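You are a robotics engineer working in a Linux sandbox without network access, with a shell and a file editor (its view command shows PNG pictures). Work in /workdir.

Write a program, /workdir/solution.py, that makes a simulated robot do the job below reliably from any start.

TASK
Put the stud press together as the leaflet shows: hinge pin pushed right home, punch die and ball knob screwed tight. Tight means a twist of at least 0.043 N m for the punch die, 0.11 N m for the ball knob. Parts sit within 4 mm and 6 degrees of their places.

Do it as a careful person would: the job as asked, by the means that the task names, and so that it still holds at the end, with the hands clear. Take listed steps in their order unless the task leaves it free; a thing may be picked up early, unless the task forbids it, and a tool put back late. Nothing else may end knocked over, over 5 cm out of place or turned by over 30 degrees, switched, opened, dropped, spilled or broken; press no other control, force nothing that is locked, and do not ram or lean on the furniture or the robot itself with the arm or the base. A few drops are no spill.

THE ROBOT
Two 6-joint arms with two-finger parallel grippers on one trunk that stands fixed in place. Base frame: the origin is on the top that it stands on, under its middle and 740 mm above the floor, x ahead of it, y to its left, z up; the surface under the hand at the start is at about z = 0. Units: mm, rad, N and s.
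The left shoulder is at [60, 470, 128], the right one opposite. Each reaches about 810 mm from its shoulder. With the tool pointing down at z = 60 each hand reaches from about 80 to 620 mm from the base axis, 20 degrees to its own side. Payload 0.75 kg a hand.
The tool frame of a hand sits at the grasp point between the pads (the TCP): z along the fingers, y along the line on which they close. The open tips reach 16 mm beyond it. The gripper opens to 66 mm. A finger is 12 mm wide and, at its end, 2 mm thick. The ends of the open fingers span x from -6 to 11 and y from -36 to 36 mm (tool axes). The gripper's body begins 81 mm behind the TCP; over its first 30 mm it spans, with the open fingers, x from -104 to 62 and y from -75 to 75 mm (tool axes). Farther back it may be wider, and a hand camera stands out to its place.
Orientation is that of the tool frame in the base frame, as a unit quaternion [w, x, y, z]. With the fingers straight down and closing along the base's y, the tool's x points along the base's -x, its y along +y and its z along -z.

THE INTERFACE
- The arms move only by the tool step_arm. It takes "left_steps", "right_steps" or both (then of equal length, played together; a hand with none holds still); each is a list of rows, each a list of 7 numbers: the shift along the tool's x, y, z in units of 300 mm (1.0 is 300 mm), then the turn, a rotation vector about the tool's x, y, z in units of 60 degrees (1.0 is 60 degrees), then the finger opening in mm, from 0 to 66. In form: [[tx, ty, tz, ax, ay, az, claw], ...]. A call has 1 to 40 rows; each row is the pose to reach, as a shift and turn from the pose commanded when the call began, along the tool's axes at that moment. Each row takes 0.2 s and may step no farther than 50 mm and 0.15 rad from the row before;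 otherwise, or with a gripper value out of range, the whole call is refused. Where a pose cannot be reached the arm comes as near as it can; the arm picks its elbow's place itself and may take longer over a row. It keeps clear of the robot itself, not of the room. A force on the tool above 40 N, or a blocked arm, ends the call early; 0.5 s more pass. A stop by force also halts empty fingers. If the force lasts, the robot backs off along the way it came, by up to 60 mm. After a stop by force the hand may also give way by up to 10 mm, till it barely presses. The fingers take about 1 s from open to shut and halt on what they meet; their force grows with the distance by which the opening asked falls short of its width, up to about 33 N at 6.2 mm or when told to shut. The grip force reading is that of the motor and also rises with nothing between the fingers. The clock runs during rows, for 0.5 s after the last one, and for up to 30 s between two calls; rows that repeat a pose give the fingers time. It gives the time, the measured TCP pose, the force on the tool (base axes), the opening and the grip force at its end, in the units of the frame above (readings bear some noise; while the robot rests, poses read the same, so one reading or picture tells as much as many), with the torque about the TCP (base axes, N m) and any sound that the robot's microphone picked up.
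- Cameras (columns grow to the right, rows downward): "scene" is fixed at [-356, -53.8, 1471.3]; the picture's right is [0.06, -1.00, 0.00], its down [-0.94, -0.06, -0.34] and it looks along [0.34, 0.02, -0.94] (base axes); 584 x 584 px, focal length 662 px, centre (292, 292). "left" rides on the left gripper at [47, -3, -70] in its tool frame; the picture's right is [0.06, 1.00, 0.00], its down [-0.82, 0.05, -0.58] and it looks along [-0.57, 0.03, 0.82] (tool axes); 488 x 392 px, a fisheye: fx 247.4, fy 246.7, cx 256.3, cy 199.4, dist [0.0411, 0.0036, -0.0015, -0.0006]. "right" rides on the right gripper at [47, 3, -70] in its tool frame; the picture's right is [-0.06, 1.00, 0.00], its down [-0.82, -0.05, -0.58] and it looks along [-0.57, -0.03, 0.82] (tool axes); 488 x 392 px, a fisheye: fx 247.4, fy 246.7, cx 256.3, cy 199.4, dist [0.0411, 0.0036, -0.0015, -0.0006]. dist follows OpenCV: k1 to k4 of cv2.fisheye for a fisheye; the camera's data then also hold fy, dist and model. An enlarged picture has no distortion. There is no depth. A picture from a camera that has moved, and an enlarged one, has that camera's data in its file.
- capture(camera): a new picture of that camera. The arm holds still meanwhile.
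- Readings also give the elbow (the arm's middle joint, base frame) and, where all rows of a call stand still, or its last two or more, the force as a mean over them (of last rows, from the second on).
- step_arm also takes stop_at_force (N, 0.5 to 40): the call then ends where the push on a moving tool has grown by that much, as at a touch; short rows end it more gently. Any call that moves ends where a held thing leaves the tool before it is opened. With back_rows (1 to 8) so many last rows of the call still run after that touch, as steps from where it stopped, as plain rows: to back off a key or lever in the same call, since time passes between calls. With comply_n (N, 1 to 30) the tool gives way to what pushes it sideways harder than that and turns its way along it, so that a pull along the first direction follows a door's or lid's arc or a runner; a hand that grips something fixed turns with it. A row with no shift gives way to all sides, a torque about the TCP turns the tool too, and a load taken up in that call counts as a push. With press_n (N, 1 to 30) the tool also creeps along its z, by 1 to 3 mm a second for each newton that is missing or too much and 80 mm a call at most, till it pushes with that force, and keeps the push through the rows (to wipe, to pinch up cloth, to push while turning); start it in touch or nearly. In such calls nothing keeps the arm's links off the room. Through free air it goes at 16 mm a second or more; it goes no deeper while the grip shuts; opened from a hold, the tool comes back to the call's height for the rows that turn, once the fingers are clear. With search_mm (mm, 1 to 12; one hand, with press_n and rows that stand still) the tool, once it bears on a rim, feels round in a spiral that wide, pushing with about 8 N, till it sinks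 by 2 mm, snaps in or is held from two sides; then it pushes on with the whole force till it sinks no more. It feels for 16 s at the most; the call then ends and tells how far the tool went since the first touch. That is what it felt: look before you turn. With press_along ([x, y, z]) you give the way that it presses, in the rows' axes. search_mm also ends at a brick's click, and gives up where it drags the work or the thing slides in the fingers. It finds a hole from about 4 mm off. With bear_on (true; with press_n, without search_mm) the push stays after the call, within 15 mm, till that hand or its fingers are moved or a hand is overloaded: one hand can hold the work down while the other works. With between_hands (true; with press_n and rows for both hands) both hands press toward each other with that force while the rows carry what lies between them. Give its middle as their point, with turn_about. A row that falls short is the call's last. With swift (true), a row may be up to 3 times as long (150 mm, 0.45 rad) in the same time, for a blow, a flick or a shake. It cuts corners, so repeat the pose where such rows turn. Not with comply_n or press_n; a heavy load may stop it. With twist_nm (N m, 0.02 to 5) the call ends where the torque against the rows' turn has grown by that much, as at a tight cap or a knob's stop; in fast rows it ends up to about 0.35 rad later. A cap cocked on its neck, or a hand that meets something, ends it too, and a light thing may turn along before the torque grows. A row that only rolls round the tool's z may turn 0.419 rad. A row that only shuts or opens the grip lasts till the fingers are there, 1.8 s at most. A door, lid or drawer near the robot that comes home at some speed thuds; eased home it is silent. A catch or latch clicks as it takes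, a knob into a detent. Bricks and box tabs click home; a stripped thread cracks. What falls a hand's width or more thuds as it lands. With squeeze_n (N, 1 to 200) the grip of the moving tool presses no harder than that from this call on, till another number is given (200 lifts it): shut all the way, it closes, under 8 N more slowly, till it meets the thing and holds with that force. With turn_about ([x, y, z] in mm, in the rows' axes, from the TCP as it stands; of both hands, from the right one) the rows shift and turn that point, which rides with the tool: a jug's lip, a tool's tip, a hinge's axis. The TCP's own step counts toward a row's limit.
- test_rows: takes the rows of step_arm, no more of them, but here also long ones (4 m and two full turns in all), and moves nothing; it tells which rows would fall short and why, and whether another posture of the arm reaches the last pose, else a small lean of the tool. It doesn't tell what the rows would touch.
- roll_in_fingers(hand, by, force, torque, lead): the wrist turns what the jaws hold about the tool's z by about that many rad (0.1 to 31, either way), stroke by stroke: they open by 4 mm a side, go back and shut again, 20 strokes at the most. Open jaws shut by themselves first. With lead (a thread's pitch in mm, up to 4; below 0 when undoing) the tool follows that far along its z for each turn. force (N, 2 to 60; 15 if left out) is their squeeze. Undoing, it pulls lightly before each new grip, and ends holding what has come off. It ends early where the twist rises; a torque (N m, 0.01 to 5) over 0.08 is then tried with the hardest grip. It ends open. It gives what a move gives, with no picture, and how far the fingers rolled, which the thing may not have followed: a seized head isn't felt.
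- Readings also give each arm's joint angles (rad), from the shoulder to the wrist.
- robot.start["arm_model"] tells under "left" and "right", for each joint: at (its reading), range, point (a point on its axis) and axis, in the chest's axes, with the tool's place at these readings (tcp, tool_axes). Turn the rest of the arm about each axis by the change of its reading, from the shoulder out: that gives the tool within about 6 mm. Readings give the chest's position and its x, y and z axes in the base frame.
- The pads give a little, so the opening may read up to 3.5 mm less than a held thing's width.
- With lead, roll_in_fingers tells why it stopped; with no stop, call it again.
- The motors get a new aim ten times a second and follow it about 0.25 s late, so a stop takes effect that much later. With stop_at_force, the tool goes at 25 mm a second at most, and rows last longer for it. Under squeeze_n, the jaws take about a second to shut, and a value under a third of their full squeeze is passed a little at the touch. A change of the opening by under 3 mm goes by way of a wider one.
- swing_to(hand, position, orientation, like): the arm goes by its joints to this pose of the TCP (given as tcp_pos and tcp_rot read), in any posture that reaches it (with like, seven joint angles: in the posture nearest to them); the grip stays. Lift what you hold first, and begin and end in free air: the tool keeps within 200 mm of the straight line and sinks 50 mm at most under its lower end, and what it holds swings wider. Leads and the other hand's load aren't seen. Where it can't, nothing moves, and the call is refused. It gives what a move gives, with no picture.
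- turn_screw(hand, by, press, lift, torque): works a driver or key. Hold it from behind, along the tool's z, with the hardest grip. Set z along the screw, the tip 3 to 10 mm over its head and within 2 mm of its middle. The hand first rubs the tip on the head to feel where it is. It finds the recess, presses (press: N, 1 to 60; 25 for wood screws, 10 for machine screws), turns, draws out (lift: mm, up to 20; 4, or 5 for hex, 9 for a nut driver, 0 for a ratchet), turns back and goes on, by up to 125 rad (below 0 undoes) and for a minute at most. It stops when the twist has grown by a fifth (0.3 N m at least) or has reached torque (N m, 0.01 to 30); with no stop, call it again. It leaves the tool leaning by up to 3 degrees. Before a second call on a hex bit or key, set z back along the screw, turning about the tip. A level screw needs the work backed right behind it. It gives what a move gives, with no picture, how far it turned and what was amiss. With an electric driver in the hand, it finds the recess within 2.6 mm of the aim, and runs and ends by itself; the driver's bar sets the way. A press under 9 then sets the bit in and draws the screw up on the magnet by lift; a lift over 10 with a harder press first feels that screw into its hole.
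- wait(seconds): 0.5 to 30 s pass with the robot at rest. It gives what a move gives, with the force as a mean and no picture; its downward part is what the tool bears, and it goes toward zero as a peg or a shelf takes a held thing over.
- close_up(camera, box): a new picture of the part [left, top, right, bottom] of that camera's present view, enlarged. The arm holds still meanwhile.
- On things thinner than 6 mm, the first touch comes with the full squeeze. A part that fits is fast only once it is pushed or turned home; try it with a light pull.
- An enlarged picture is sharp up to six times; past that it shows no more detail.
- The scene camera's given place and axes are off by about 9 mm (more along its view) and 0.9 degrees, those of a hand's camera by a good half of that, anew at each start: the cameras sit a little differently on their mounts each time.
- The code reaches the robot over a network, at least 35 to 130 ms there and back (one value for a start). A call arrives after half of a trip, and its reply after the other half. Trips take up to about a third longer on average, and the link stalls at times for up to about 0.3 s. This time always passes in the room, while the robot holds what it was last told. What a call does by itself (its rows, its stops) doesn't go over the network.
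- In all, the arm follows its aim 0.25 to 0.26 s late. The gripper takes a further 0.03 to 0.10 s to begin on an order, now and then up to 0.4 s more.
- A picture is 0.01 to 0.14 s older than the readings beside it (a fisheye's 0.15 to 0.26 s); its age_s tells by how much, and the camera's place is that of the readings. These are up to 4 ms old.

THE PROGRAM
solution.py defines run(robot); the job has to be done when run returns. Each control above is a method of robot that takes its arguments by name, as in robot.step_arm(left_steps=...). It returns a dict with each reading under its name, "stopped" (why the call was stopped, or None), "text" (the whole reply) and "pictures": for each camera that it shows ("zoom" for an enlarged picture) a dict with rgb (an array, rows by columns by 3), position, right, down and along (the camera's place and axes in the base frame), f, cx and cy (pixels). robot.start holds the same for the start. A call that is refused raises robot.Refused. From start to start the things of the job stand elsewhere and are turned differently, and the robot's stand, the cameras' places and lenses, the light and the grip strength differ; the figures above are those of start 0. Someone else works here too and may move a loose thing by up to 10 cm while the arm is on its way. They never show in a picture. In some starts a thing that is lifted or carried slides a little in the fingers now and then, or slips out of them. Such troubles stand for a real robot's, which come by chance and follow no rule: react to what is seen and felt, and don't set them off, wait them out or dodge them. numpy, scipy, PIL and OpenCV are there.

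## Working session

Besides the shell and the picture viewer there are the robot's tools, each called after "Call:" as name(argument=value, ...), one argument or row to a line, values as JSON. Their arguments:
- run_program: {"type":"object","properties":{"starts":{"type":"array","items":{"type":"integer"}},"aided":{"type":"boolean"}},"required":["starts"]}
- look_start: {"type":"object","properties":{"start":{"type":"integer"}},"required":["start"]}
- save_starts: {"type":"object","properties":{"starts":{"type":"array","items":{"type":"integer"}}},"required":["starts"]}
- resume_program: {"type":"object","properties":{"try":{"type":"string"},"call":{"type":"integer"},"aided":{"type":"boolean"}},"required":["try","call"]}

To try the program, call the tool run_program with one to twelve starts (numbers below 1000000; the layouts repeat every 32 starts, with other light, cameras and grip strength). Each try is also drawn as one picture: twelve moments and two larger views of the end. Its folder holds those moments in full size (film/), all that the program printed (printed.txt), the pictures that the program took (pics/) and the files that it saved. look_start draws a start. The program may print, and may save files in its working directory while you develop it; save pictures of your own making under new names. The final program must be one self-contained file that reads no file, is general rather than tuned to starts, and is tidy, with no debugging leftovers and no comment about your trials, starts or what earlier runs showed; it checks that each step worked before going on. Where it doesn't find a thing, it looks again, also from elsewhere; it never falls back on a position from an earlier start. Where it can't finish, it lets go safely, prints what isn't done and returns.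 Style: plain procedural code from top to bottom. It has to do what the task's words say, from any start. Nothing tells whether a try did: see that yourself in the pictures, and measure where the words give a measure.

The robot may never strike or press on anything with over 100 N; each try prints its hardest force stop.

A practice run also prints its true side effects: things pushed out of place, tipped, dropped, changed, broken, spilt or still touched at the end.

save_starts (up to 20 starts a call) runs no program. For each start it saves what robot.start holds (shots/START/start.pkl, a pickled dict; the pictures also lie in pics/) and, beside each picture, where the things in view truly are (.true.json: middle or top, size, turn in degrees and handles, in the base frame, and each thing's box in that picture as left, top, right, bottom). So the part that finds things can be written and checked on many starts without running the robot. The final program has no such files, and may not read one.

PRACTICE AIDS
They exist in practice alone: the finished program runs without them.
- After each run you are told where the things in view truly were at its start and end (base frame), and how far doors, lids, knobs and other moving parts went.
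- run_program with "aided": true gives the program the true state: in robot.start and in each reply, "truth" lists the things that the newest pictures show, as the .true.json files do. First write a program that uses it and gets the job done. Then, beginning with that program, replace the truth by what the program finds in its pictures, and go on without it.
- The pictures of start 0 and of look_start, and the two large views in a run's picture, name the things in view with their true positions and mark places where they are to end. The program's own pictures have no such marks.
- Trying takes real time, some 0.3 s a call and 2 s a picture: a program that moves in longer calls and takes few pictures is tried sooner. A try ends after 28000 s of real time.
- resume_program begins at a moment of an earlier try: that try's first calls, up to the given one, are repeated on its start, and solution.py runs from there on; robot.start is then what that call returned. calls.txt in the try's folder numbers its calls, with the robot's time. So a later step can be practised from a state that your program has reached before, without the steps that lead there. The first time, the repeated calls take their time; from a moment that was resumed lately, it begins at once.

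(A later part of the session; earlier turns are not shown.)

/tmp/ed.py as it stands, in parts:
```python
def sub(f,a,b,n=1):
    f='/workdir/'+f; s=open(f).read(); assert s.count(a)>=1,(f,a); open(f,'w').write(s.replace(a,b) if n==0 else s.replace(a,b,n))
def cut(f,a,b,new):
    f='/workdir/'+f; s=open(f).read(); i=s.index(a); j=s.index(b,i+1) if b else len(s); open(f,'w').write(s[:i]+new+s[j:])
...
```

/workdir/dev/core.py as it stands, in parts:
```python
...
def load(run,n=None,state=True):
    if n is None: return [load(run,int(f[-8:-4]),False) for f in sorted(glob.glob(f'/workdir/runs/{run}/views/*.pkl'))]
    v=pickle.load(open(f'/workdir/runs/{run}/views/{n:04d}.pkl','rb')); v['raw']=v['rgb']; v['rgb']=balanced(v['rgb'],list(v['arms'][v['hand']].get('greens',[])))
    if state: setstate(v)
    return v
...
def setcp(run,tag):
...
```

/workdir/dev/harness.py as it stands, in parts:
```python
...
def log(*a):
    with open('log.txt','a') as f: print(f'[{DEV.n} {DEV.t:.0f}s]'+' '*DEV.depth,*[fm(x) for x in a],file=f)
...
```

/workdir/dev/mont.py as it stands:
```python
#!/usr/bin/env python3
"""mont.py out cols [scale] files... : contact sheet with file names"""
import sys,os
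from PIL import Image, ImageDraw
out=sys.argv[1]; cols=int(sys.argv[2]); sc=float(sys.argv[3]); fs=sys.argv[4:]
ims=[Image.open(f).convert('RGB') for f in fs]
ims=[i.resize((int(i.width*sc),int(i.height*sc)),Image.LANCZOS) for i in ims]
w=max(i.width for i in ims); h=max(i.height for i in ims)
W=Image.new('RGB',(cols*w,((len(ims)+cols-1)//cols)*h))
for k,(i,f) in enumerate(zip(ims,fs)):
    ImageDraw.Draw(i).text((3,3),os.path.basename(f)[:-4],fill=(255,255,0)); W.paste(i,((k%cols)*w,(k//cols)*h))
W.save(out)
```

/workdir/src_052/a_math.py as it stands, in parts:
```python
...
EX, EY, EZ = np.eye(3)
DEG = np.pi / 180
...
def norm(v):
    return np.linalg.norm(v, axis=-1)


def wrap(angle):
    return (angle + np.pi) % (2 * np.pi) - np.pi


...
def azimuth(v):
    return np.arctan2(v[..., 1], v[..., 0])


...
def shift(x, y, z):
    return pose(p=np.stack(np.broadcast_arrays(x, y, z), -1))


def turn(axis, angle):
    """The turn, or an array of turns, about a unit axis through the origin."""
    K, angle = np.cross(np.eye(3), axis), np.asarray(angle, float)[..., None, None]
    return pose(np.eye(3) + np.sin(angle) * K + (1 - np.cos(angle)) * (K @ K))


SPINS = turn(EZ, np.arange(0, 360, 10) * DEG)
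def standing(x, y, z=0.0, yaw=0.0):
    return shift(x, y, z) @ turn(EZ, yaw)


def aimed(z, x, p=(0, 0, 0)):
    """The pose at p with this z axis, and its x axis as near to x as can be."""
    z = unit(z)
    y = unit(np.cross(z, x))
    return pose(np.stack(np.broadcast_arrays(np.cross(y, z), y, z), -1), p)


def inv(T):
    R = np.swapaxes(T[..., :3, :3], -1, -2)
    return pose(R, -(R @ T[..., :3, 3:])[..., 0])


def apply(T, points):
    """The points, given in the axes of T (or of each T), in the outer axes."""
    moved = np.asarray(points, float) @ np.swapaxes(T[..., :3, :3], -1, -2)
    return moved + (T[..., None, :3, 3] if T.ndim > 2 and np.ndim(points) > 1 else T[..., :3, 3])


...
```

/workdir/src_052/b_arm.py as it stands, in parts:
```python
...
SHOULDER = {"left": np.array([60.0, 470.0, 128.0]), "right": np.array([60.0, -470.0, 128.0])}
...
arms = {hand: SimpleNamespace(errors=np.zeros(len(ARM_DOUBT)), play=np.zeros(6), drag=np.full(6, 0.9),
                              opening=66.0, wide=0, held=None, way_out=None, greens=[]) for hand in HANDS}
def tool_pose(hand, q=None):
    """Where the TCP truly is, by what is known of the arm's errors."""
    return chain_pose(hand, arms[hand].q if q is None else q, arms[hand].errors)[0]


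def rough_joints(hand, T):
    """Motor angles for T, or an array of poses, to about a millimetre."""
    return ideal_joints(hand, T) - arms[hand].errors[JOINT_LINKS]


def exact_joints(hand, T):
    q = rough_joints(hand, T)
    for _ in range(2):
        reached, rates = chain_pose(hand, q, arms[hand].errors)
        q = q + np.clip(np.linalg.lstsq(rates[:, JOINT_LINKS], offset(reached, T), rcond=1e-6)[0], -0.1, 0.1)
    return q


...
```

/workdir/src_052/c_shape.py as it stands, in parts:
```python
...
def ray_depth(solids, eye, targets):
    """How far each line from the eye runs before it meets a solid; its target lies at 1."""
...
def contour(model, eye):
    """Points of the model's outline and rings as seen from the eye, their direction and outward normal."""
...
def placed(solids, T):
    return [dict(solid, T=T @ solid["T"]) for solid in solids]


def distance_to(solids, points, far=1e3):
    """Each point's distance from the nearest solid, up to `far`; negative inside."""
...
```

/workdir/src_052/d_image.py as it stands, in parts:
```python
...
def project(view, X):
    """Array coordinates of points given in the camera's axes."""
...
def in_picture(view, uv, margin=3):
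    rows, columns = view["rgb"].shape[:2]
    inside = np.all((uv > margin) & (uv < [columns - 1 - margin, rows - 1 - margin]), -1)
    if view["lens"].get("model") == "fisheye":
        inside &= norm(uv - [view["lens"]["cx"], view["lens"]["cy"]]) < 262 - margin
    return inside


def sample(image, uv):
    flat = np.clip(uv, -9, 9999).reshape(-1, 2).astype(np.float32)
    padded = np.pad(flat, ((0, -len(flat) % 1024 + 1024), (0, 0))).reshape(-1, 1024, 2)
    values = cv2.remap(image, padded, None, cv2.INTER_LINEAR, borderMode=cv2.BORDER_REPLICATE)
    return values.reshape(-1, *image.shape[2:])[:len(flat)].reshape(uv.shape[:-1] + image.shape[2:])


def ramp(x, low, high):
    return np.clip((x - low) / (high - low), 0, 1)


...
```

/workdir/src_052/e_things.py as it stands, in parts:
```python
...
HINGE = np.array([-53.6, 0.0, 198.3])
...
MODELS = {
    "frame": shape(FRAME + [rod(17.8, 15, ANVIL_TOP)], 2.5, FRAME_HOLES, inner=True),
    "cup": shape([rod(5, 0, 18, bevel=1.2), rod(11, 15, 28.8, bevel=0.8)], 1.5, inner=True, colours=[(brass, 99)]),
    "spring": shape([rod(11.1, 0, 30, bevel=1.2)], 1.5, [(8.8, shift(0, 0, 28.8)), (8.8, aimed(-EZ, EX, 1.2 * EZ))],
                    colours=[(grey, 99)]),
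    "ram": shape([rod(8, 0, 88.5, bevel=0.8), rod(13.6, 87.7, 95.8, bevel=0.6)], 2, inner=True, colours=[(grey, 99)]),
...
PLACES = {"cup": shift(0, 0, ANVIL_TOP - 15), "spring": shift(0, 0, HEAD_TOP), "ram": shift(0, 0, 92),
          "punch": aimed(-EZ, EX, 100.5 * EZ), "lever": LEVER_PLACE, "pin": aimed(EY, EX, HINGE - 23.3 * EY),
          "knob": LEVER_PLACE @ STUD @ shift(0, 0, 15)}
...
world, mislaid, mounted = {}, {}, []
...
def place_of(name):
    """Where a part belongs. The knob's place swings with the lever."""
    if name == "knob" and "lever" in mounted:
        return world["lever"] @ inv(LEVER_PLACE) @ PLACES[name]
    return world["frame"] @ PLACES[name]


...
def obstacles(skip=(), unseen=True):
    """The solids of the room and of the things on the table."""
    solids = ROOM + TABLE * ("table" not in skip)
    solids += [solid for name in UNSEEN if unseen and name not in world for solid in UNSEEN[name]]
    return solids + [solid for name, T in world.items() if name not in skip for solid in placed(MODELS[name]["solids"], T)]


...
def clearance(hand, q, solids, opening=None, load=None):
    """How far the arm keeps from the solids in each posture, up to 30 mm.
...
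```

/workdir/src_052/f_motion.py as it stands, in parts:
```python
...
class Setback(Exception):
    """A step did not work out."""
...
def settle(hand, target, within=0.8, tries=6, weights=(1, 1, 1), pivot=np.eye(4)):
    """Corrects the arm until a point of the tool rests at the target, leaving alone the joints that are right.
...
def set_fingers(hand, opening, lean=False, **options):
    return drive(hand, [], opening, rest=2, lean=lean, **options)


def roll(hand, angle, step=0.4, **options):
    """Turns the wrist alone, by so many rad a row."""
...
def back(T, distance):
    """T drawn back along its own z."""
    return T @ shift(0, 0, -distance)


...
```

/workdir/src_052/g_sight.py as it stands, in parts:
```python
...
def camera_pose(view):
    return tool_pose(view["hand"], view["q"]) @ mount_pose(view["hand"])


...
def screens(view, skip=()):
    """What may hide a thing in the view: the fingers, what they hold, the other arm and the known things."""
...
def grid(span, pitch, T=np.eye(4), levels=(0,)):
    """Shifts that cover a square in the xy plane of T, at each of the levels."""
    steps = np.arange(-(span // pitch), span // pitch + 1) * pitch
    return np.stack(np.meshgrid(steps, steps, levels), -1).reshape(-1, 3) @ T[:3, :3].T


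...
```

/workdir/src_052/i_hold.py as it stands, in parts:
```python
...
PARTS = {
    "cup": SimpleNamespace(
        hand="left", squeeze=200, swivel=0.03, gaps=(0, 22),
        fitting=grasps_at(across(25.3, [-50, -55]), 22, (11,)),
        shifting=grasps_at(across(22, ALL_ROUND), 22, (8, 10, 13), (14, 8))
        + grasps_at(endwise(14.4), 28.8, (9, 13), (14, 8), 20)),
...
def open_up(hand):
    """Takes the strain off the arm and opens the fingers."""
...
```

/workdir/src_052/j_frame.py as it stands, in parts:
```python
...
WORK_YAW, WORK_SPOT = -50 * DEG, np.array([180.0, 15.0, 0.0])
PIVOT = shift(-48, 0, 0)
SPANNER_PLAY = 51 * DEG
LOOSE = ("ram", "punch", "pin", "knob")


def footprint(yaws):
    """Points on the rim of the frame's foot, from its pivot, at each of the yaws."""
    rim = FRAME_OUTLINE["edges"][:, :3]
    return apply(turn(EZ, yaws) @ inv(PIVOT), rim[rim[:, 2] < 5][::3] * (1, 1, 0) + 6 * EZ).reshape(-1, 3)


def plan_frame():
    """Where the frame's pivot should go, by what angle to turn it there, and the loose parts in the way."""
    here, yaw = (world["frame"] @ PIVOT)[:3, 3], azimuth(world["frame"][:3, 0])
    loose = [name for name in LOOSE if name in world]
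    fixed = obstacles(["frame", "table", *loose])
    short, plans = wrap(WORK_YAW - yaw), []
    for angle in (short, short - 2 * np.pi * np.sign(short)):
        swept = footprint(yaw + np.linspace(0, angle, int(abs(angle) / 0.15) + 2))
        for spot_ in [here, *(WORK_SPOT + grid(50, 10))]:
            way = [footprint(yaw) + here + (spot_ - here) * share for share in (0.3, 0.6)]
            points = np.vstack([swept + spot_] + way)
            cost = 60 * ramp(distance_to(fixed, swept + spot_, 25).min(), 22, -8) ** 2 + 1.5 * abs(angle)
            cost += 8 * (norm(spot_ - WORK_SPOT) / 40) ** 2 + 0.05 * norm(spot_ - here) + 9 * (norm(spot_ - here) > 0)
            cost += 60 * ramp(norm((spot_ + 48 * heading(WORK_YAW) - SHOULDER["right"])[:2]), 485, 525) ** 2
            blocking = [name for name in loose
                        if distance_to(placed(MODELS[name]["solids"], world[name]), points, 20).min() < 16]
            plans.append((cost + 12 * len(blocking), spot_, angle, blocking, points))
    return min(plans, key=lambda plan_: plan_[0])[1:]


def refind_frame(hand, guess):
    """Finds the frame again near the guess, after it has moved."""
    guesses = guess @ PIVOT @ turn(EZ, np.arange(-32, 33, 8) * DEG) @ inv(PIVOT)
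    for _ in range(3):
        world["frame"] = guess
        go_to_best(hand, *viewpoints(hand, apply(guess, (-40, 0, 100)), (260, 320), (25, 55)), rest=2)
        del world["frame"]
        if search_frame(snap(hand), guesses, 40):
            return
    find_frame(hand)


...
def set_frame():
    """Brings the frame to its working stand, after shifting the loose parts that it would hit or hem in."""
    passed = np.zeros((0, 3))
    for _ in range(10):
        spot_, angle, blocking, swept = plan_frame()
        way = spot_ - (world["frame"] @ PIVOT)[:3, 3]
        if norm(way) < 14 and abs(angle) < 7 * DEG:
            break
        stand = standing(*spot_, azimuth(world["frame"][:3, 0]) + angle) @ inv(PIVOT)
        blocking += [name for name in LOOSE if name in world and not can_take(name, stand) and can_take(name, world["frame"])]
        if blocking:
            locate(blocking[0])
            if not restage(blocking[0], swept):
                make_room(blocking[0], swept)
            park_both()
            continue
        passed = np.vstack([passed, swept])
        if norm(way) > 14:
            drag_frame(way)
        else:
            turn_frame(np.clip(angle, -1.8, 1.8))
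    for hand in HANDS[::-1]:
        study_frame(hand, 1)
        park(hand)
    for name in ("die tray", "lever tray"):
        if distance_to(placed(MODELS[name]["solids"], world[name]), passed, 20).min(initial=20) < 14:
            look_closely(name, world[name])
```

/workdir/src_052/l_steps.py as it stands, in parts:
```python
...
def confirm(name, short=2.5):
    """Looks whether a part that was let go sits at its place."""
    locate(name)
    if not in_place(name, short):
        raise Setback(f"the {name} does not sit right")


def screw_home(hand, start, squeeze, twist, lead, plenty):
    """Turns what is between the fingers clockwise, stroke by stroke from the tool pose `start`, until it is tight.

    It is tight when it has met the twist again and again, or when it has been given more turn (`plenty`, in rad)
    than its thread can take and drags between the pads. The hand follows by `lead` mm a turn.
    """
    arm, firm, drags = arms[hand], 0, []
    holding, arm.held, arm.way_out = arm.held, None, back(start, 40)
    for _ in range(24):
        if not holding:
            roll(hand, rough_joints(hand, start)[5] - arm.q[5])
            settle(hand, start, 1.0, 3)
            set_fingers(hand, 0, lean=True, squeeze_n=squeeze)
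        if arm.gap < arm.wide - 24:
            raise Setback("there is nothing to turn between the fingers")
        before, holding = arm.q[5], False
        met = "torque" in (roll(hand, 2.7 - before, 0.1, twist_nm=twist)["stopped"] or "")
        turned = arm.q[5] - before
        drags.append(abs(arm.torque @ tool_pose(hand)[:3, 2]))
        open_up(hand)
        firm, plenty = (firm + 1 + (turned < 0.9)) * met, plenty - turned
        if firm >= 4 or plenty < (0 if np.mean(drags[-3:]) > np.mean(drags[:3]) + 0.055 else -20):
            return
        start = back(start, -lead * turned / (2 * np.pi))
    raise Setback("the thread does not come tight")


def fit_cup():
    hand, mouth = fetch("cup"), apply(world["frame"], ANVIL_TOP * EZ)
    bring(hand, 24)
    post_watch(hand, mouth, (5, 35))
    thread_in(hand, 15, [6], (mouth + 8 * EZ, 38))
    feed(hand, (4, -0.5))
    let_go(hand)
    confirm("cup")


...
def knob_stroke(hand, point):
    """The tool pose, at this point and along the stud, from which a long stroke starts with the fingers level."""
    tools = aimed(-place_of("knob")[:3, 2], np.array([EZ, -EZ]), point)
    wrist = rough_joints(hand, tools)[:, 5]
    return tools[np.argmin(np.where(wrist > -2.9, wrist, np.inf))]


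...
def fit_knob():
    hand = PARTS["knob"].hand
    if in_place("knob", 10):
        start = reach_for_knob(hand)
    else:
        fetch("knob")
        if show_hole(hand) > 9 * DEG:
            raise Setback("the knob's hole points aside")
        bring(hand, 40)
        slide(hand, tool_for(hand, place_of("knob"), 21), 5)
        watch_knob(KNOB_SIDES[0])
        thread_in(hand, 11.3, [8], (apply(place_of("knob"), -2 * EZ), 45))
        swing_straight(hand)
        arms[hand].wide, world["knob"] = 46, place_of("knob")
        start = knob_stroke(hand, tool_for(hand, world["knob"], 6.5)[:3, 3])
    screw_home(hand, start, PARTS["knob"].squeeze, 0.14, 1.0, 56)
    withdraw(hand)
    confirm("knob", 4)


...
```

```bash
cd /workdir && python3 - <<'E'
exec(open('dev/ed.py').read())
cut('src/j_frame.py','def plan_frame():','def refind_frame','''def stand_cost(spot_, yaw):
    """How badly it suits the work if the frame's pivot stands on that spot, at that yaw."""
    stand = standing(*spot_, yaw) @ inv(PIVOT)
    room = distance_to(placed(MODELS["leaflet"]["solids"], world["leaflet"]), apply(stand, HAND_WAYS), 60).min()
    cost = 8 * (norm(spot_ - WORK_SPOT) / 40) ** 2 + 6 * (wrap(yaw - WORK_YAW) / (6 * DEG)) ** 2
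    return cost + 70 * ramp(room, 48, 14) ** 2 + 60 * ramp(norm((stand[:3, 3] - SHOULDER["right"])[:2]), 485, 525) ** 2


def plan_frame():
    """Where the frame's pivot should go, by what angle to turn it there, and the loose parts in the way."""
    here, yaw = (world["frame"] @ PIVOT)[:3, 3], azimuth(world["frame"][:3, 0])
    loose = [name for name in LOOSE if name in world]
    fixed = obstacles(["frame", "table", *loose])
    short, plans = wrap(WORK_YAW - yaw), []
    ways = [0] * int(abs(short) < 8 * DEG) + [short, short - 4 * DEG, short - 2 * np.pi * np.sign(short)]
    for angle in [angle for angle in ways if not 0 < abs(angle) < 3 * DEG]:
        swept = footprint(yaw + np.linspace(0, angle, int(abs(angle) / 0.15) + 2))
        for spot_ in [here, *(spot_ for spot_ in WORK_SPOT + grid(50, 10) if norm(spot_ - here) > 12)]:
            way = [footprint(yaw) + here + (spot_ - here) * share for share in (0.3, 0.6)]
            points = np.vstack([swept + spot_] + way)
            cost = stand_cost(spot_, yaw + angle) + 60 * ramp(distance_to(fixed, swept + spot_, 25).min(), 22, -8) ** 2
            cost += 1.5 * abs(angle) + 7 * (angle != 0) + 0.05 * norm(spot_ - here) + 9 * (spot_ is not here)
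            blocking = [name for name in loose
                        if distance_to(placed(MODELS[name]["solids"], world[name]), points, 20).min() < 16]
            plans.append((cost + 12 * len(blocking) * (angle != 0 or spot_ is not here), spot_, angle, blocking, points))
    return min(plans, key=lambda plan_: plan_[0])[1:]


''')
sub('src/j_frame.py','''LOOSE = ("ram", "punch", "pin", "knob")
''','''LOOSE = ("ram", "punch", "pin", "knob")

# Points, in the frame's axes, that need 31 mm of room while the knob is screwed on and the pin is pushed home.
HAND_WAYS = np.vstack([apply(PLACES["knob"] @ SPINS, (84, 0, 128)), HINGE + (0, 280, 45)])
''')
sub('src/j_frame.py','''        if norm(way) < 14 and abs(angle) < 7 * DEG:
''','''        if not way.any() and not angle:
''')
sub('src/j_frame.py','''        if norm(way) > 14:
''','''        if way.any():
''')
cut('src/l_steps.py','def screw_home(','def fit_cup','''def free_roll(hand):
    """How far the wrist can roll on before its range ends or the hand would meet the leaflet."""
    arm = arms[hand]
    angles = np.linspace(min(1.0, 2.7 - arm.q[5]), 2.7 - arm.q[5], 40)
    gaps = clearance(hand, arm.q + np.outer(angles, np.eye(6)[5]), placed(MODELS["leaflet"]["solids"], world["leaflet"]))
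    return angles[np.argmax(np.append(gaps[1:] < 4, True))]


def screw_home(hand, start, squeeze, twist, lead, plenty):
    """Turns what is between the fingers clockwise, stroke by stroke from the tool pose `start`, until it is tight.

    It is tight when it has twice met the twist at once, or when it has been given more turn (`plenty`, in rad)
    than its thread can take and drags between the pads. The hand follows by `lead` mm a turn.
    """
    arm, firm, drags = arms[hand], 0, []
    holding, arm.held, arm.way_out = arm.held, None, back(start, 40)
    for _ in range(60):
        if not holding:
            roll(hand, rough_joints(hand, start)[5] - arm.q[5])
            settle(hand, start, 1.0, 3)
            set_fingers(hand, 0, lean=True, squeeze_n=squeeze)
        if arm.gap < arm.wide - 24:
            raise Setback("there is nothing to turn between the fingers")
        before, holding = arm.q[5], False
        met = "torque" in (roll(hand, free_roll(hand), 0.1, twist_nm=twist)["stopped"] or "")
        turned = arm.q[5] - before
        drags.append(abs(arm.torque @ tool_pose(hand)[:3, 2]))
        open_up(hand)
        firm, plenty = (firm + (turned < 0.9)) * met, plenty - turned
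        if firm >= 2 or plenty < (0 if np.mean(drags[-3:]) > np.mean(drags[:3]) + 0.055 else -20):
            return
        start = back(start, -lead * turned / (2 * np.pi))
    raise Setback("the thread does not come tight")


''')
sub('src/l_steps.py','confirm("knob", 4)','confirm("knob", 3)')
E
cat > /tmp/pf.py <<'E'
exec(open('/workdir/dev/core.py').read())
import time
for f in sorted(glob.glob('runs/052_*/cp_seen.pkl'))+sorted(glob.glob('runs/051_*/cp_seen.pkl')):
    run=f.split('/')[1]
    out=[run]
    for tag in ('seen','frame'):
        if not os.path.exists(f'runs/{run}/cp_{tag}.pkl'): continue
        setcp(run,tag); t=time.time()
        s,a,b,_=plan_frame(); here=(world['frame']@PIVOT)[:3,3]; yaw=azimuth(world['frame'][:3,0])
        stand=standing(*s,yaw+a)@inv(PIVOT)
        d=distance_to(placed(MODELS["leaflet"]["solids"], world["leaflet"]), apply(stand, HAND_WAYS), 90)-31
        out+=[tag,here[:2].round(),round(yaw/DEG),'->',s[:2].round(),round(wrap(yaw+a)/DEG),round(a/DEG),b,'room',round(d[:-1].min()),round(d[-1]),f'{time.time()-t:.1f}s |']
    print(*out)
setcp('052_start105','knob'); arms['right'].q=exact_joints('right',knob_stroke('right',apply(place_of('knob'),8*EZ))); print(free_roll('right'))
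setcp('052_start96','knob'); arms['right'].q=exact_joints('right',knob_stroke('right',apply(place_of('knob'),8*EZ))); print(free_roll('right'))
E
python3 /tmp/pf.py
```

```text
052_start101 seen [220.  33.] 167 -> [180.  35.] -50 -217 [] room 56 57 0.9s | frame [189.  40.] -51 -> [189.  40.] -51 0 [] room 49 48 0.8s |
052_start102 seen [194.  -1.] 1 -> [194.  -1.] -50 -51 [] room 17 43 0.8s | frame [187.  -2.] -49 -> [187.  -2.] -49 0 [] room 21 51 0.8s |
052_start104 seen [228.   4.] 174 -> [180.  15.] -50 136 [] room 16 51 0.9s | frame [163.  11.] -50 -> [163.  11.] -50 0 [] room 30 59 0.7s |
052_start105 seen [140.  -3.] 63 -> [170.   5.] -50 -113 [] room 18 20 0.8s | frame [171.  15.] -44 -> [171.  15.] -50 -6 [] room 11 18 0.8s |
052_start107 seen [256.  53.] 179 -> [180.  15.] -50 131 [] room 54 59 1.0s | frame [168.  17.] -50 -> [168.  17.] -50 0 [] room 59 59 0.8s |
052_start109 seen [213.  -2.] 83 -> [180.   5.] -50 -133 [] room 36 59 0.9s | frame [199.   5.] -50 -> [199.   5.] -50 0 [] room 31 54 0.7s |
052_start110 seen [175.  39.] 5 -> [180.   5.] -50 -55 [] room 31 57 0.8s | frame [178.  18.] -51 -> [178.  18.] -51 0 ['pin'] room 32 56 0.7s |
052_start111 seen [216.  29.] -104 -> [180.  15.] -54 50 [] room 21 59 0.8s | frame [184.  13.] -52 -> [184.  13.] -52 0 [] room 10 59 0.6s |
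052_start96 seen [179.  22.] 172 -> [170.  35.] -50 -222 ['pin'] room 32 11 0.9s | frame [171.  35.] -50 -> [171.  35.] -50 0 [] room 31 12 0.8s |
052_start98 seen [245.  -3.] 71 -> [180.   5.] -50 -121 ['punch'] room 24 43 1.0s | frame [221.  11.] -50 -> [200.  25.] -50 0 [] room 7 24 0.8s |
052_start99 seen [242. -18.] 177 -> [180.  25.] -50 133 ['pin'] room 26 56 1.0s | frame [195.  24.] -51 -> [195.  24.] -51 0 [] room 16 40 0.8s |
051_start64 seen [178.  22.] 172 -> [170.  35.] -50 -222 ['pin'] room 31 11 1.0s | frame [183.  35.] -51 -> [160.  35.] -51 0 [] room 38 16 0.7s |
051_start65 seen [195. -30.] -178 -> [180.  15.] -50 128 ['pin'] room 30 59 0.9s | frame [199.   3.] -50 -> [199.   3.] -50 0 [] room 15 45 0.7s |
051_start66 seen [246.  -3.] 71 -> [180.   5.] -50 -121 ['punch'] room 23 44 0.9s | frame [211.  16.] -49 -> [211.  16.] -54 -5 [] room 10 6 0.8s |
051_start67 seen [241. -18.] 177 -> [180.  25.] -50 133 ['pin'] room 25 55 0.9s | frame [170.  17.] -51 -> [170.  17.] -51 0 [] room 37 58 0.8s |
051_start68 seen [171. -13.] 20 -> [171. -13.] -50 -70 [] room 46 59 0.9s | frame [162. -12.] -48 -> [162. -12.] -48 0 [] room 47 59 0.8s |
051_start70 seen [194.  -1.] 1 -> [194.  -1.] -50 -51 [] room 17 43 0.8s | frame [189.   1.] -48 -> [189.   1.] -48 0 [] room 17 51 0.7s |
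051_start71 seen [252.  -4.] 176 -> [190.  15.] -50 134 [] room 17 59 1.0s | frame [182.  13.] -49 -> [182.  13.] -49 0 [] room 22 59 0.8s |
051_start72 seen [228.   5.] 174 -> [180.  15.] -50 136 [] room 16 52 0.9s | frame [168.  12.] -50 -> [168.  12.] -50 0 [] room 27 59 0.8s |
051_start73 seen [141.  -4.] 63 -> [170.   5.] -50 -113 [] room 16 21 0.9s | frame [169.  15.] -50 -> [169.  15.] -50 0 [] room 12 21 0.8s |
051_start74 seen [188.   0.] 114 -> [188.   0.] -50 -164 [] room 20 41 1.0s | frame [196.   5.] -48 -> [180.  15.] -48 0 [] room 18 52 0.8s |
051_start75 seen [255.  53.] 179 -> [180.  25.] -50 131 [] room 48 59 1.0s | frame [168.  16.] -50 -> [168.  16.] -50 0 [] room 59 59 0.8s |
051_start77 seen [213.  -3.] 83 -> [180.   5.] -50 -133 [] room 37 59 0.9s | frame [190.   8.] -51 -> [190.   8.] -51 0 [] room 34 57 0.8s |
1.886664005543376
4.437263986049455
```

```bash
cd /workdir && sed -n 55,198p src/d_image.py; grep -n "def where" -A10 dev/harness.py
```

```text
def balanced(rgb, greens):
    """The picture without its camera's colour cast; `greens` collects how that camera shows the table."""
    rgb = cv2.GaussianBlur(np.asarray(rgb, np.float32), (0, 0), 0.6)
    c = rgb[::3, ::3].reshape(-1, 3)
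    c = c[(c[:, 1] > 1.08 * np.maximum(c[:, 0], c[:, 2])) & (c[:, 1] > 35)]
    if len(c) > 1500:
        greens.append(np.median(c, 0))
    return rgb * np.float32(TABLE_GREEN / np.median(greens or [TABLE_GREEN], 0))


def blue(c):
    r, g, b = np.moveaxis(c, -1, 0)
    return ramp((b - r) / (b + r + 20), 0.04, 0.17) * ramp((b - g) / (b + g + 20), -0.025, 0.055)


def white(c):
    return ramp(c.min(-1), 95, 125) * ramp(c.min(-1) / (c.max(-1) + 1), 0.7, 0.8)


def red(c):
    return ramp((c[..., 0] - c[..., 1]) / (c[..., 0] + c[..., 1] + 15), 0.2, 0.4)


def brass(c):
    r, g, b = np.moveaxis(c, -1, 0)
    return ramp((g - b) / (g + b + 10), 0.27, 0.42) * ramp(r / (g + 1), 0.75, 0.95)


def grey(c):
    r, g, b = np.moveaxis(c, -1, 0)
    return ramp((2 * g - r - b) / (g + 15), 0.24, 0.12) * ramp(np.abs(r - b) / (r + b + 30), 0.22, 0.12)


def dark(c):
    return grey(c) * ramp(c[..., 1], 140, 105)


def shiny(c):
    return ramp(c[..., 1], 100, 150) * ramp(c[..., 2] / (c[..., 0] + 1), 0.45, 0.7) * ramp(c[..., 0] / (c[..., 1] + 1), 0.8, 0.9)


def find_edges(view, uv, normal, reach, tint):
    """Looks along each normal for an edge: its distance in pixels and how sure it is.

    With a tint, the edge must lead from that colour to another; else any contrast will do.
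    """
    steps = np.arange(-reach - 3, reach + 3.1, 0.5)
    along = np.stack([-normal[:, 1], normal[:, 0]], 1)[:, None]
    line = uv[:, None] + steps[:, None] * normal[:, None]
    sides = [sample(view["rgb"], line + k * along) for k in (-1.2, 0, 1.2)]
    colour = sum(sides) / 3
    slope = norm(colour[:, 7:-5] - colour[:, 5:-7])
    askew = norm(sides[0] - sides[2])[:, 6:-6] / 2.4
    level = colour.mean(2)[:, 6:-6] + 30
    score = ramp(slope / level, 0.015, 0.2) * ramp(askew / (slope + 1e-3), 0.9, 0.4)
    if tint:
        share = tint(colour)
        score = np.sqrt(score) * np.maximum(share[:, 2:-10] - share[:, 10:-2], 0)
    peak = (slope >= np.roll(slope, 1, 1)) & (slope > np.roll(slope, -1, 1))
    peak[:, [0, -1]] = False
    score = score * peak * in_picture(view, line[:, 6:-6])
    steps, rows = steps[6:-6], np.arange(len(uv))
    strength = slope / (slope.max(1, keepdims=True) + 1e-6)
    best = np.argmax(score * (0.5 + strength) * np.exp(-0.7 * (steps / reach) ** 2), 1).clip(1, len(steps) - 2)
    a, b, c = slope[rows, best - 1], slope[rows, best], slope[rows, best + 1]
    return steps[best] + 0.25 * np.clip((a - c) / np.minimum(a - 2 * b + c, -1e-6), -1, 1), score[rows, best]


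def edge_terms(view, camera, model, T, reach, screens=()):
    """How the model at T misses the picture's edges: pixels, their rate per nudge of T, sureness."""
    eye = camera[:3, 3]
    points, along, out = contour(model, apply(inv(T), eye))
    points, along, out = apply(T, points), along @ T[:3, :3].T, out @ T[:3, :3].T
    back = inv(camera)
    uv = project(view, apply(back, points))
    keep = in_picture(view, uv) & (ray_depth(screens, eye, points) > 0.99)
    points, along, out, uv = points[keep], along[keep], out[keep], uv[keep]
    if not len(points):
        return np.zeros(0), np.zeros((0, 6)), np.zeros(0), uv
    run = project(view, apply(back, points + 0.1 * along)) - uv
    step = (project(view, apply(back, points + 0.1 * out)) - uv) / 0.1
    normal = unit(np.stack([-run[:, 1], run[:, 0]], 1))
    gain = np.sum(normal * step, 1)
    normal *= np.sign(gain)[:, None]
    miss, sure = find_edges(view, uv, normal, reach, model.get("tint"))
    rate = np.abs(gain)[:, None] * np.hstack([out, np.cross(points - T[:3, 3], out)])
    return miss, rate, sure, uv + normal * miss[:, None]


def pixels_per_mm(view, camera, point):
    return view["lens"]["f"] / norm(point - camera[:3, 3])


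def fit_edges(views, cameras, screens, model, T, doubt, reaches, slack=0.01, guess=None):
    """Moves the model from T onto the edges in the views; `doubt` is the covariance of the guess (T by default).

    Edges are sought within each of the `reaches` (mm) in turn; each camera may be off by its `slack` (mm).
    Returns the pose, the information that the edges gave and the share of the outline found.
    """
    count, guess = len(views), T if guess is None else guess
    belief = np.diag(np.append(np.zeros(6), np.repeat(np.ones(count) / slack, 3) ** 2))
    belief[:6, :6] = np.linalg.inv(doubt)
    own = np.zeros((count, 3))
    for reach in reaches:
        rows = []
        for k, (view, camera) in enumerate(zip(views, cameras)):
            scale = pixels_per_mm(view, camera, apply(T, model["middle"]))
            pixels = int(np.clip(reach * scale, 2, 24) + 0.5)
            miss, rate, sure, _ = edge_terms(view, camera, model, shift(*own[k]) @ T, pixels, screens[k])
            noise = max(0.5, pixels / 6, 0.12 * scale)
            rate = np.hstack([rate, np.kron(np.eye(count)[k], rate[:, :3])])
            trust = sure * min(1.0, 40 / max(1, sure.sum()))
            rows.append(np.column_stack([miss / noise, sure, trust, rate / noise]))
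        rows = np.vstack(rows)
        miss, sure, trust, rate = *rows.T[:3], rows[:, 3:]
        pull, step = belief @ np.append(offset(T, guess), -own), np.zeros(len(belief))
        for width in (2.5, 1.5, 1.0, 1.0):
            weight = trust / (1 + ((miss - rate @ step) / width) ** 2) ** 1.5
            known = (rate * weight[:, None]).T @ rate + belief
            step = np.linalg.solve(known, rate.T @ (weight * miss) + pull)
        T, own = nudge(T, step[:6]), own + step[6:].reshape(-1, 3)
    gained = known[:6, :6] - belief[:6, :6] - known[:6, 6:] @ np.linalg.solve(known[6:, 6:], known[6:, :6])
    found = (sure > 0.15) & (np.abs(miss - rate @ step) < 2.4)
    return T, gained, found.sum() / max(len(miss), 12)


def edge_layers(rgb, spread, heed=1.0):
    """For twelve directions of the normal, how clear an edge lies within `spread` pixels."""
    level = np.log(rgb + 25)
    gx, gy = cv2.Sobel(level, -1, 1, 0, scale=0.125), cv2.Sobel(level, -1, 0, 1, scale=0.125)
    c, s = (gx * gx - gy * gy) @ np.ones(3, np.float32), (gx * gy) @ np.full(3, 2, np.float32)
    power = np.hypot(c, s) + 1e-6
    strength = heed * np.sqrt(ramp(np.sqrt(power), 0.02, 0.16)) / power ** 3
    disc = cv2.getStructuringElement(cv2.MORPH_ELLIPSE, (2 * spread + 1,) * 2)
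    layers = []
    for x, y, _ in heading(np.arange(12) * np.pi / 6).tolist():
        agreeing = np.maximum(c * x + s * y, 0)
        layer = cv2.dilate(strength * agreeing * agreeing * agreeing, disc)
        layers.append(cv2.blur(layer, (spread // 2 * 2 + 1,) * 2))
    return np.array(layers) - 0.7 * np.mean(layers, 0)


def layer_of(normal):
    return np.round(azimuth(normal) * 12 / np.pi).astype(int) % 12
92:def where(n):
93-    if n not in world: return None
94-    o=off_place(n,world[n]) if n in PLACES else (99,0,0)
95-    return (apply(world[n],MODELS[n]['middle']),'z',world[n][:3,2].round(2).tolist(),f'aside {o[0]:.1f} gap {o[1]:.1f} tilt {o[2]/DEG:.1f}' if o[0]<25 else '',tr(n))
96-traced('spot',lambda r,n,*a,**k:str((n,[(round(float(x[1]),2),round(float(x[2]),2),apply(x[3],MODELS[n]['middle']).round().tolist()) for x in r[:2]])))
97-traced('look_closely',lambda r,n,*a:(n,r,where(n)))
98-traced('inspect',lambda r,n,*a:(n,r,where(n)))
99-traced('still_there',lambda r,n,*a:(n,r))
100-traced('search_frame',lambda r,*a:(r,round(float(survey.sightings[-1]['share']),2) if r else '',(world['frame']@PIVOT)[:2,3] if r else '',azimuth(world['frame'][:3,0])/DEG if r else ''))
101-traced('choose_grasp',lambda r,n,T:(n,r[0],(r[2].price,r[2].opening,'tool z',r[1][:3,2]) if r[2] else ''))
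102-traced('plan_frame',lambda r:(r[0],r[1]/DEG,r[2]))
```

```bash
cd /workdir && cat > /tmp/col.py <<'E'
exec(open('/workdir/dev/core.py').read())
import re
def zones(name,views,T):
    model=MODELS[name]; out=[]
    for k,(colour,top) in enumerate(model['colours']):
        vals=[]
        for view in views:
            camera=camera_pose(view); eye=camera[:3,3]
            points,_,o=contour(model,apply(inv(T),eye))
            zone=np.searchsorted([t for _,t in model['colours']],points[:,2])
            inner=apply(T,(points-2.5*o)[zone==k]); uv=project(view,apply(inv(camera),inner))
            keep=in_picture(view,uv)&(ray_depth(screens(view,[name]),eye,inner)>0.98)
            vals+=list(colour(sample(view['rgb'],uv[keep]))) if keep.any() else []
        out.append(round(float(np.mean(vals)),2) if vals else None)
    return out
res={}
for f in sorted(glob.glob('runs/05[12]_*/log.txt')):
    run=f.split('/')[1]; last=None
    for l in open(f):
        m=re.search(r'fit (\w+) \[(\d+), (\d+)\] (\S+) moved',l)
        if m: last=m
        m=re.search(r"look_closely \['(\w+)', True, \[(\[.*?\]), 'z', (\[.*?\]).*?TRUE (\[.*?\])",l)
        if m and m.group(1) in PARTS and m.group(1)!='lever':
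            name=m.group(1); p=np.array(eval(m.group(2))); z=np.array(eval(m.group(3))); t=np.array(eval(m.group(4)))
            try: views=[load(run,int(last.group(k))) for k in (2,3)]
            except Exception as e: continue
            T=aimed(z,(0.3,0.5,0.7),p)@shift(*-MODELS[name]['middle'])
            res.setdefault(name,[]).append((zones(name,views,T),float(last.group(4)),round(norm(p-t)),run[4:],last.group(2)))
for k,v in res.items():
    print(k,len(v))
    for x in sorted(v,key=lambda x:min(a if a is not None else 1 for a in x[0]))[:7]: print('   ',x)
    print('  far:',[x for x in v if x[2]>14])
E
python3 /tmp/col.py
```

```text
pin 72
    ([0.08, 0.58], 0.61, 2, 'start72', '74')
    ([0.19, 0.74], 0.79, 1, 'start108', '902')
    ([0.2, 0.52], 0.82, 3, 'start102', '466')
    ([0.2, 0.77], 0.77, 5, 'start105', '433')
    ([0.23, 0.66], 0.8, 0, 'start108', '862')
    ([0.26, 0.64], 0.67, 1, 'start108', '1004')
    ([1.0, 0.27], 0.52, 171, 'start108', '818')
  far: [([1.0, 0.32], 0.59, 171, 'start108', '472'), ([1.0, 0.27], 0.52, 171, 'start108', '818')]
ram 40
    ([0.29], 0.89, 3, 'start72', '205')
    ([0.3], 0.78, 10, 'start98', '260')
    ([0.34], 0.95, 3, 'start72', '69')
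    ([0.35], 0.89, 3, 'start109', '327')
    ([0.36], 0.88, 4, 'start65', '209')
    ([0.36], 0.78, 4, 'start75', '207')
    ([0.36], 0.93, 2, 'start102', '172')
  far: [([0.84], 0.57, 326, 'start64', '67'), ([0.56], 0.58, 349, 'start104', '358'), ([0.98], 0.7, 416, 'start104', '452'), ([0.98], 0.68, 416, 'start104', '484'), ([0.95], 0.63, 417, 'start104', '515'), ([0.98], 0.63, 413, 'start104', '539'), ([0.97], 0.57, 415, 'start104', '570'), ([0.96], 0.67, 414, 'start104', '600'), ([0.97], 0.59, 414, 'start104', '624'), ([0.97], 0.6, 415, 'start104', '647'), ([0.75], 0.61, 162, 'start110', '62')]
cup 30
    ([0.8], 0.69, 2, 'start110', '233')
    ([0.81], 0.93, 7, 'start96', '147')
    ([0.82], 0.94, 2, 'start72', '145')
    ([0.86], 0.93, 7, 'start64', '164')
    ([0.87], 0.93, 2, 'start101', '120')
    ([0.87], 0.87, 1, 'start102', '108')
    ([0.88], 0.98, 1, 'start77', '104')
  far: []
spring 32
    ([0.51], 0.59, 12, 'start98', '176')
    ([0.51], 0.56, 11, 'start98', '189')
    ([0.52], 0.51, 2, 'start110', '386')
    ([0.54], 0.56, 3, 'start109', '295')
    ([0.55], 0.49, 3, 'start109', '258')
    ([0.55], 0.58, 11, 'start98', '212')
    ([0.56], 0.55, 3, 'start104', '180')
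  far: [([1.0], 0.52, 82, 'start111', '154')]
punch 52
    ([0.51], 0.87, 6, 'start65', '274')
    ([0.52], 0.8, 2, 'start67', '289')
    ([0.56], 0.81, 6, 'start64', '362')
    ([0.56], 0.85, 10, 'start98', '310')
    ([0.59], 0.78, 3, 'start75', '272')
    ([0.6], 0.86, 7, 'start64', '333')
    ([0.6], 0.76, 6, 'start96', '356')
  far: []
knob 26
    ([0.78], 0.98, 6, 'start108', '1121')
    ([0.83], 0.85, 7, 'start71', '609')
    ([0.94], 0.77, 5, 'start68', '371')
    ([0.95], 0.94, 4, 'start64', '544')
    ([0.96], 0.96, 5, 'start96', '647')
    ([0.97], 0.65, 6, 'start64', '594')
    ([0.98], 0.83, 4, 'start70', '57')
  far: []
```

```bash
cd /workdir && grep -h "look_closely \['ram', True" runs/052_start104/log.txt runs/051_start64/log.txt runs/052_start110/log.txt | cut -c1-200; grep -h "look_closely \['spring', True" runs/052_start111/log.txt | cut -c1-200; ls runs/052_start104/fits | grep ram | head -40 | tr '\n' ' '; python3 dev/mont.py /tmp/m.png 2 0.8 $(ls runs/052_start104/fits/036*_ram.jpg | tail -1) $(ls runs/052_start104/fits/045*_ram.jpg | tail -1) $(ls runs/051_start64/fits/006*_ram.jpg | tail -1) $(ls runs/052_start110/fits/006*_ram.jpg | tail -1) $(ls runs/052_start111/fits/015*_spring.jpg | tail -1) $(ls runs/052_start108/fits/047*_pin.jpg | tail -1)
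```

```text
[63 190s]    look_closely ['ram', True, [[128.7, 118.5, 49.2], 'z', [0.01, 0.0, 1.0], '', 'TRUE [128.0, 120.0, 48.0] in frame [63.3, -103.3, 48.0] yaw -81.0 tilt 0']]
[360 1155s]   look_closely ['ram', True, [[214.0, 281.9, 13.0], 'z', [1.0, 0.0, -0.01], '', 'TRUE [26.0, -12.0, 11.0] in frame [-118.9, -117.9, 11.0] yaw 106.0 tilt 86']]
[454 1574s]   look_closely ['ram', True, [[-66.1, -417.9, 9.4], 'z', [1.0, -0.01, -0.0], '', 'TRUE [26.0, -12.0, 11.0] in frame [-118.9, -117.9, 11.0] yaw 106.0 tilt 86']]
[486 1633s]  look_closely ['ram', True, [[-65.9, -417.4, 10.2], 'z', [1.0, -0.01, 0.0], '', 'TRUE [26.0, -12.0, 11.0] in frame [-118.9, -117.9, 11.0] yaw 106.0 tilt 86']]
[517 1684s]  look_closely ['ram', True, [[-67.9, -417.9, 10.1], 'z', [1.0, -0.01, -0.0], '', 'TRUE [26.0, -12.0, 11.0] in frame [-118.9, -117.9, 11.0] yaw 106.0 tilt 86']]
[541 1729s]  look_closely ['ram', True, [[-64.3, -415.5, 11.8], 'z', [1.0, 0.01, 0.02], '', 'TRUE [26.0, -12.0, 11.0] in frame [-118.9, -117.9, 11.0] yaw 106.0 tilt 86']]
[572 1783s]  look_closely ['ram', True, [[-65.5, -417.1, 11.3], 'z', [1.0, -0.01, -0.01], '', 'TRUE [26.0, -12.0, 11.0] in frame [-118.9, -117.9, 11.0] yaw 106.0 tilt 86']]
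[602 1837s]  look_closely ['ram', True, [[-66.9, -415.3, 13.1], 'z', [1.0, 0.0, 0.01], '', 'TRUE [26.0, -12.0, 11.0] in frame [-118.9, -117.9, 11.0] yaw 106.0 tilt 86']]
[626 1876s]  look_closely ['ram', True, [[-63.6, -416.5, 11.4], 'z', [1.0, -0.01, -0.01], '', 'TRUE [26.0, -12.0, 11.0] in frame [-118.9, -117.9, 11.0] yaw 106.0 tilt 86']]
[649 1915s]  look_closely ['ram', True, [[-65.8, -416.8, 11.5], 'z', [1.0, -0.01, -0.01], '', 'TRUE [26.0, -12.0, 11.0] in frame [-118.9, -117.9, 11.0] yaw 106.0 tilt 86']]
[69 243s]  look_closely ['ram', True, [[309.5, 146.4, 15.8], 'z', [0.01, -1.0, 0.02], '', 'TRUE [-11.0, 99.0, 48.0] in frame [156.7, -48.8, 48.0] yaw 8.0 tilt 0']]
[286 834s]   look_closely ['ram', True, [[-16.8, 97.5, 48.1], 'z', [0.0, -0.0, 1.0], '', 'TRUE [-11.0, 99.0, 48.0] in frame [-223.4, -115.1, 48.0] yaw 8.0 tilt 0']]
[64 201s]  look_closely ['ram', True, [[253.0, 246.7, 13.1], 'z', [0.01, 1.0, 0.0], '', 'TRUE [165.0, 378.0, 48.0] in frame [-23.5, 338.7, 48.0] yaw 92.0 tilt 0']]
[460 1255s]   look_closely ['ram', True, [[164.1, 377.9, 47.0], 'z', [0.0, -0.01, 1.0], '', 'TRUE [165.0, 378.0, 48.0] in frame [-333.2, 220.2, 48.0] yaw 92.0 tilt 0']]
[482 1303s]   look_closely ['ram', True, [[163.3, 378.3, 48.4], 'z', [0.0, -0.0, 1.0], '', 'TRUE [164.0, 379.0, 48.0] in frame [-334.6, 220.1, 48.0] yaw 91.0 tilt 0']]
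[505 1355s]   look_closely ['ram', True, [[162.9, 378.4, 48.9], 'z', [0.0, -0.0, 1.0], '', 'TRUE [163.0, 378.0, 48.0] in frame [-334.5, 218.7, 48.0] yaw 89.0 tilt 0']]
[119 306s]  look_closely ['spring', True, [[142.0, 177.7, 61.8], 'z', [0.0, 0.0, 1.0], '', 'TRUE [147.0, 176.0, 61.0] in frame [-202.9, 67.7, 61.0] yaw -90.0 tilt 0']]
[156 399s]   look_closely ['spring', True, [[251.5, 271.9, 11.7], 'z', [-0.01, 1.0, -0.01], '', 'TRUE [205.0, 225.0, 61.0] in frame [-205.8, 143.6, 61.0] yaw -92.0 tilt 0']]
[192 466s]   look_closely ['spring', True, [[201.2, 209.3, 62.0], 'z', [0.0, 0.0, 1.0], '', 'TRUE [208.0, 207.0, 61.0] in frame [-189.8, 134.9, 61.0] yaw -93.0 tilt 0']]
0039_ram.jpg 0043_ram.jpg 0061_ram.jpg 0063_ram.jpg 0065_ram.jpg 0141_frame.jpg 0142_frame.jpg 0154_frame.jpg 0156_frame.jpg 0197_frame.jpg 0198_frame.jpg 0204_frame.jpg 0205_frame.jpg 0214_frame.jpg 0216_frame.jpg 0218_ram.jpg 0220_ram.jpg 0222_ram.jpg 0224_ram.jpg 0228_ram.jpg 0230_ram.jpg 0232_ram.jpg 0234_ram.jpg 0236_ram.jpg 0238_ram.jpg 0240_ram.jpg 0242_ram.jpg 0244_ram.jpg 0246_ram.jpg 0249_ram.jpg 0254_ram.jpg 0256_ram.jpg 0262_ram.jpg 0264_ram.jpg 0266_ram.jpg 0268_ram.jpg 0276_ram.jpg 0278_ram.jpg 0293_ram.jpg 0295_ram.jpg 
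```

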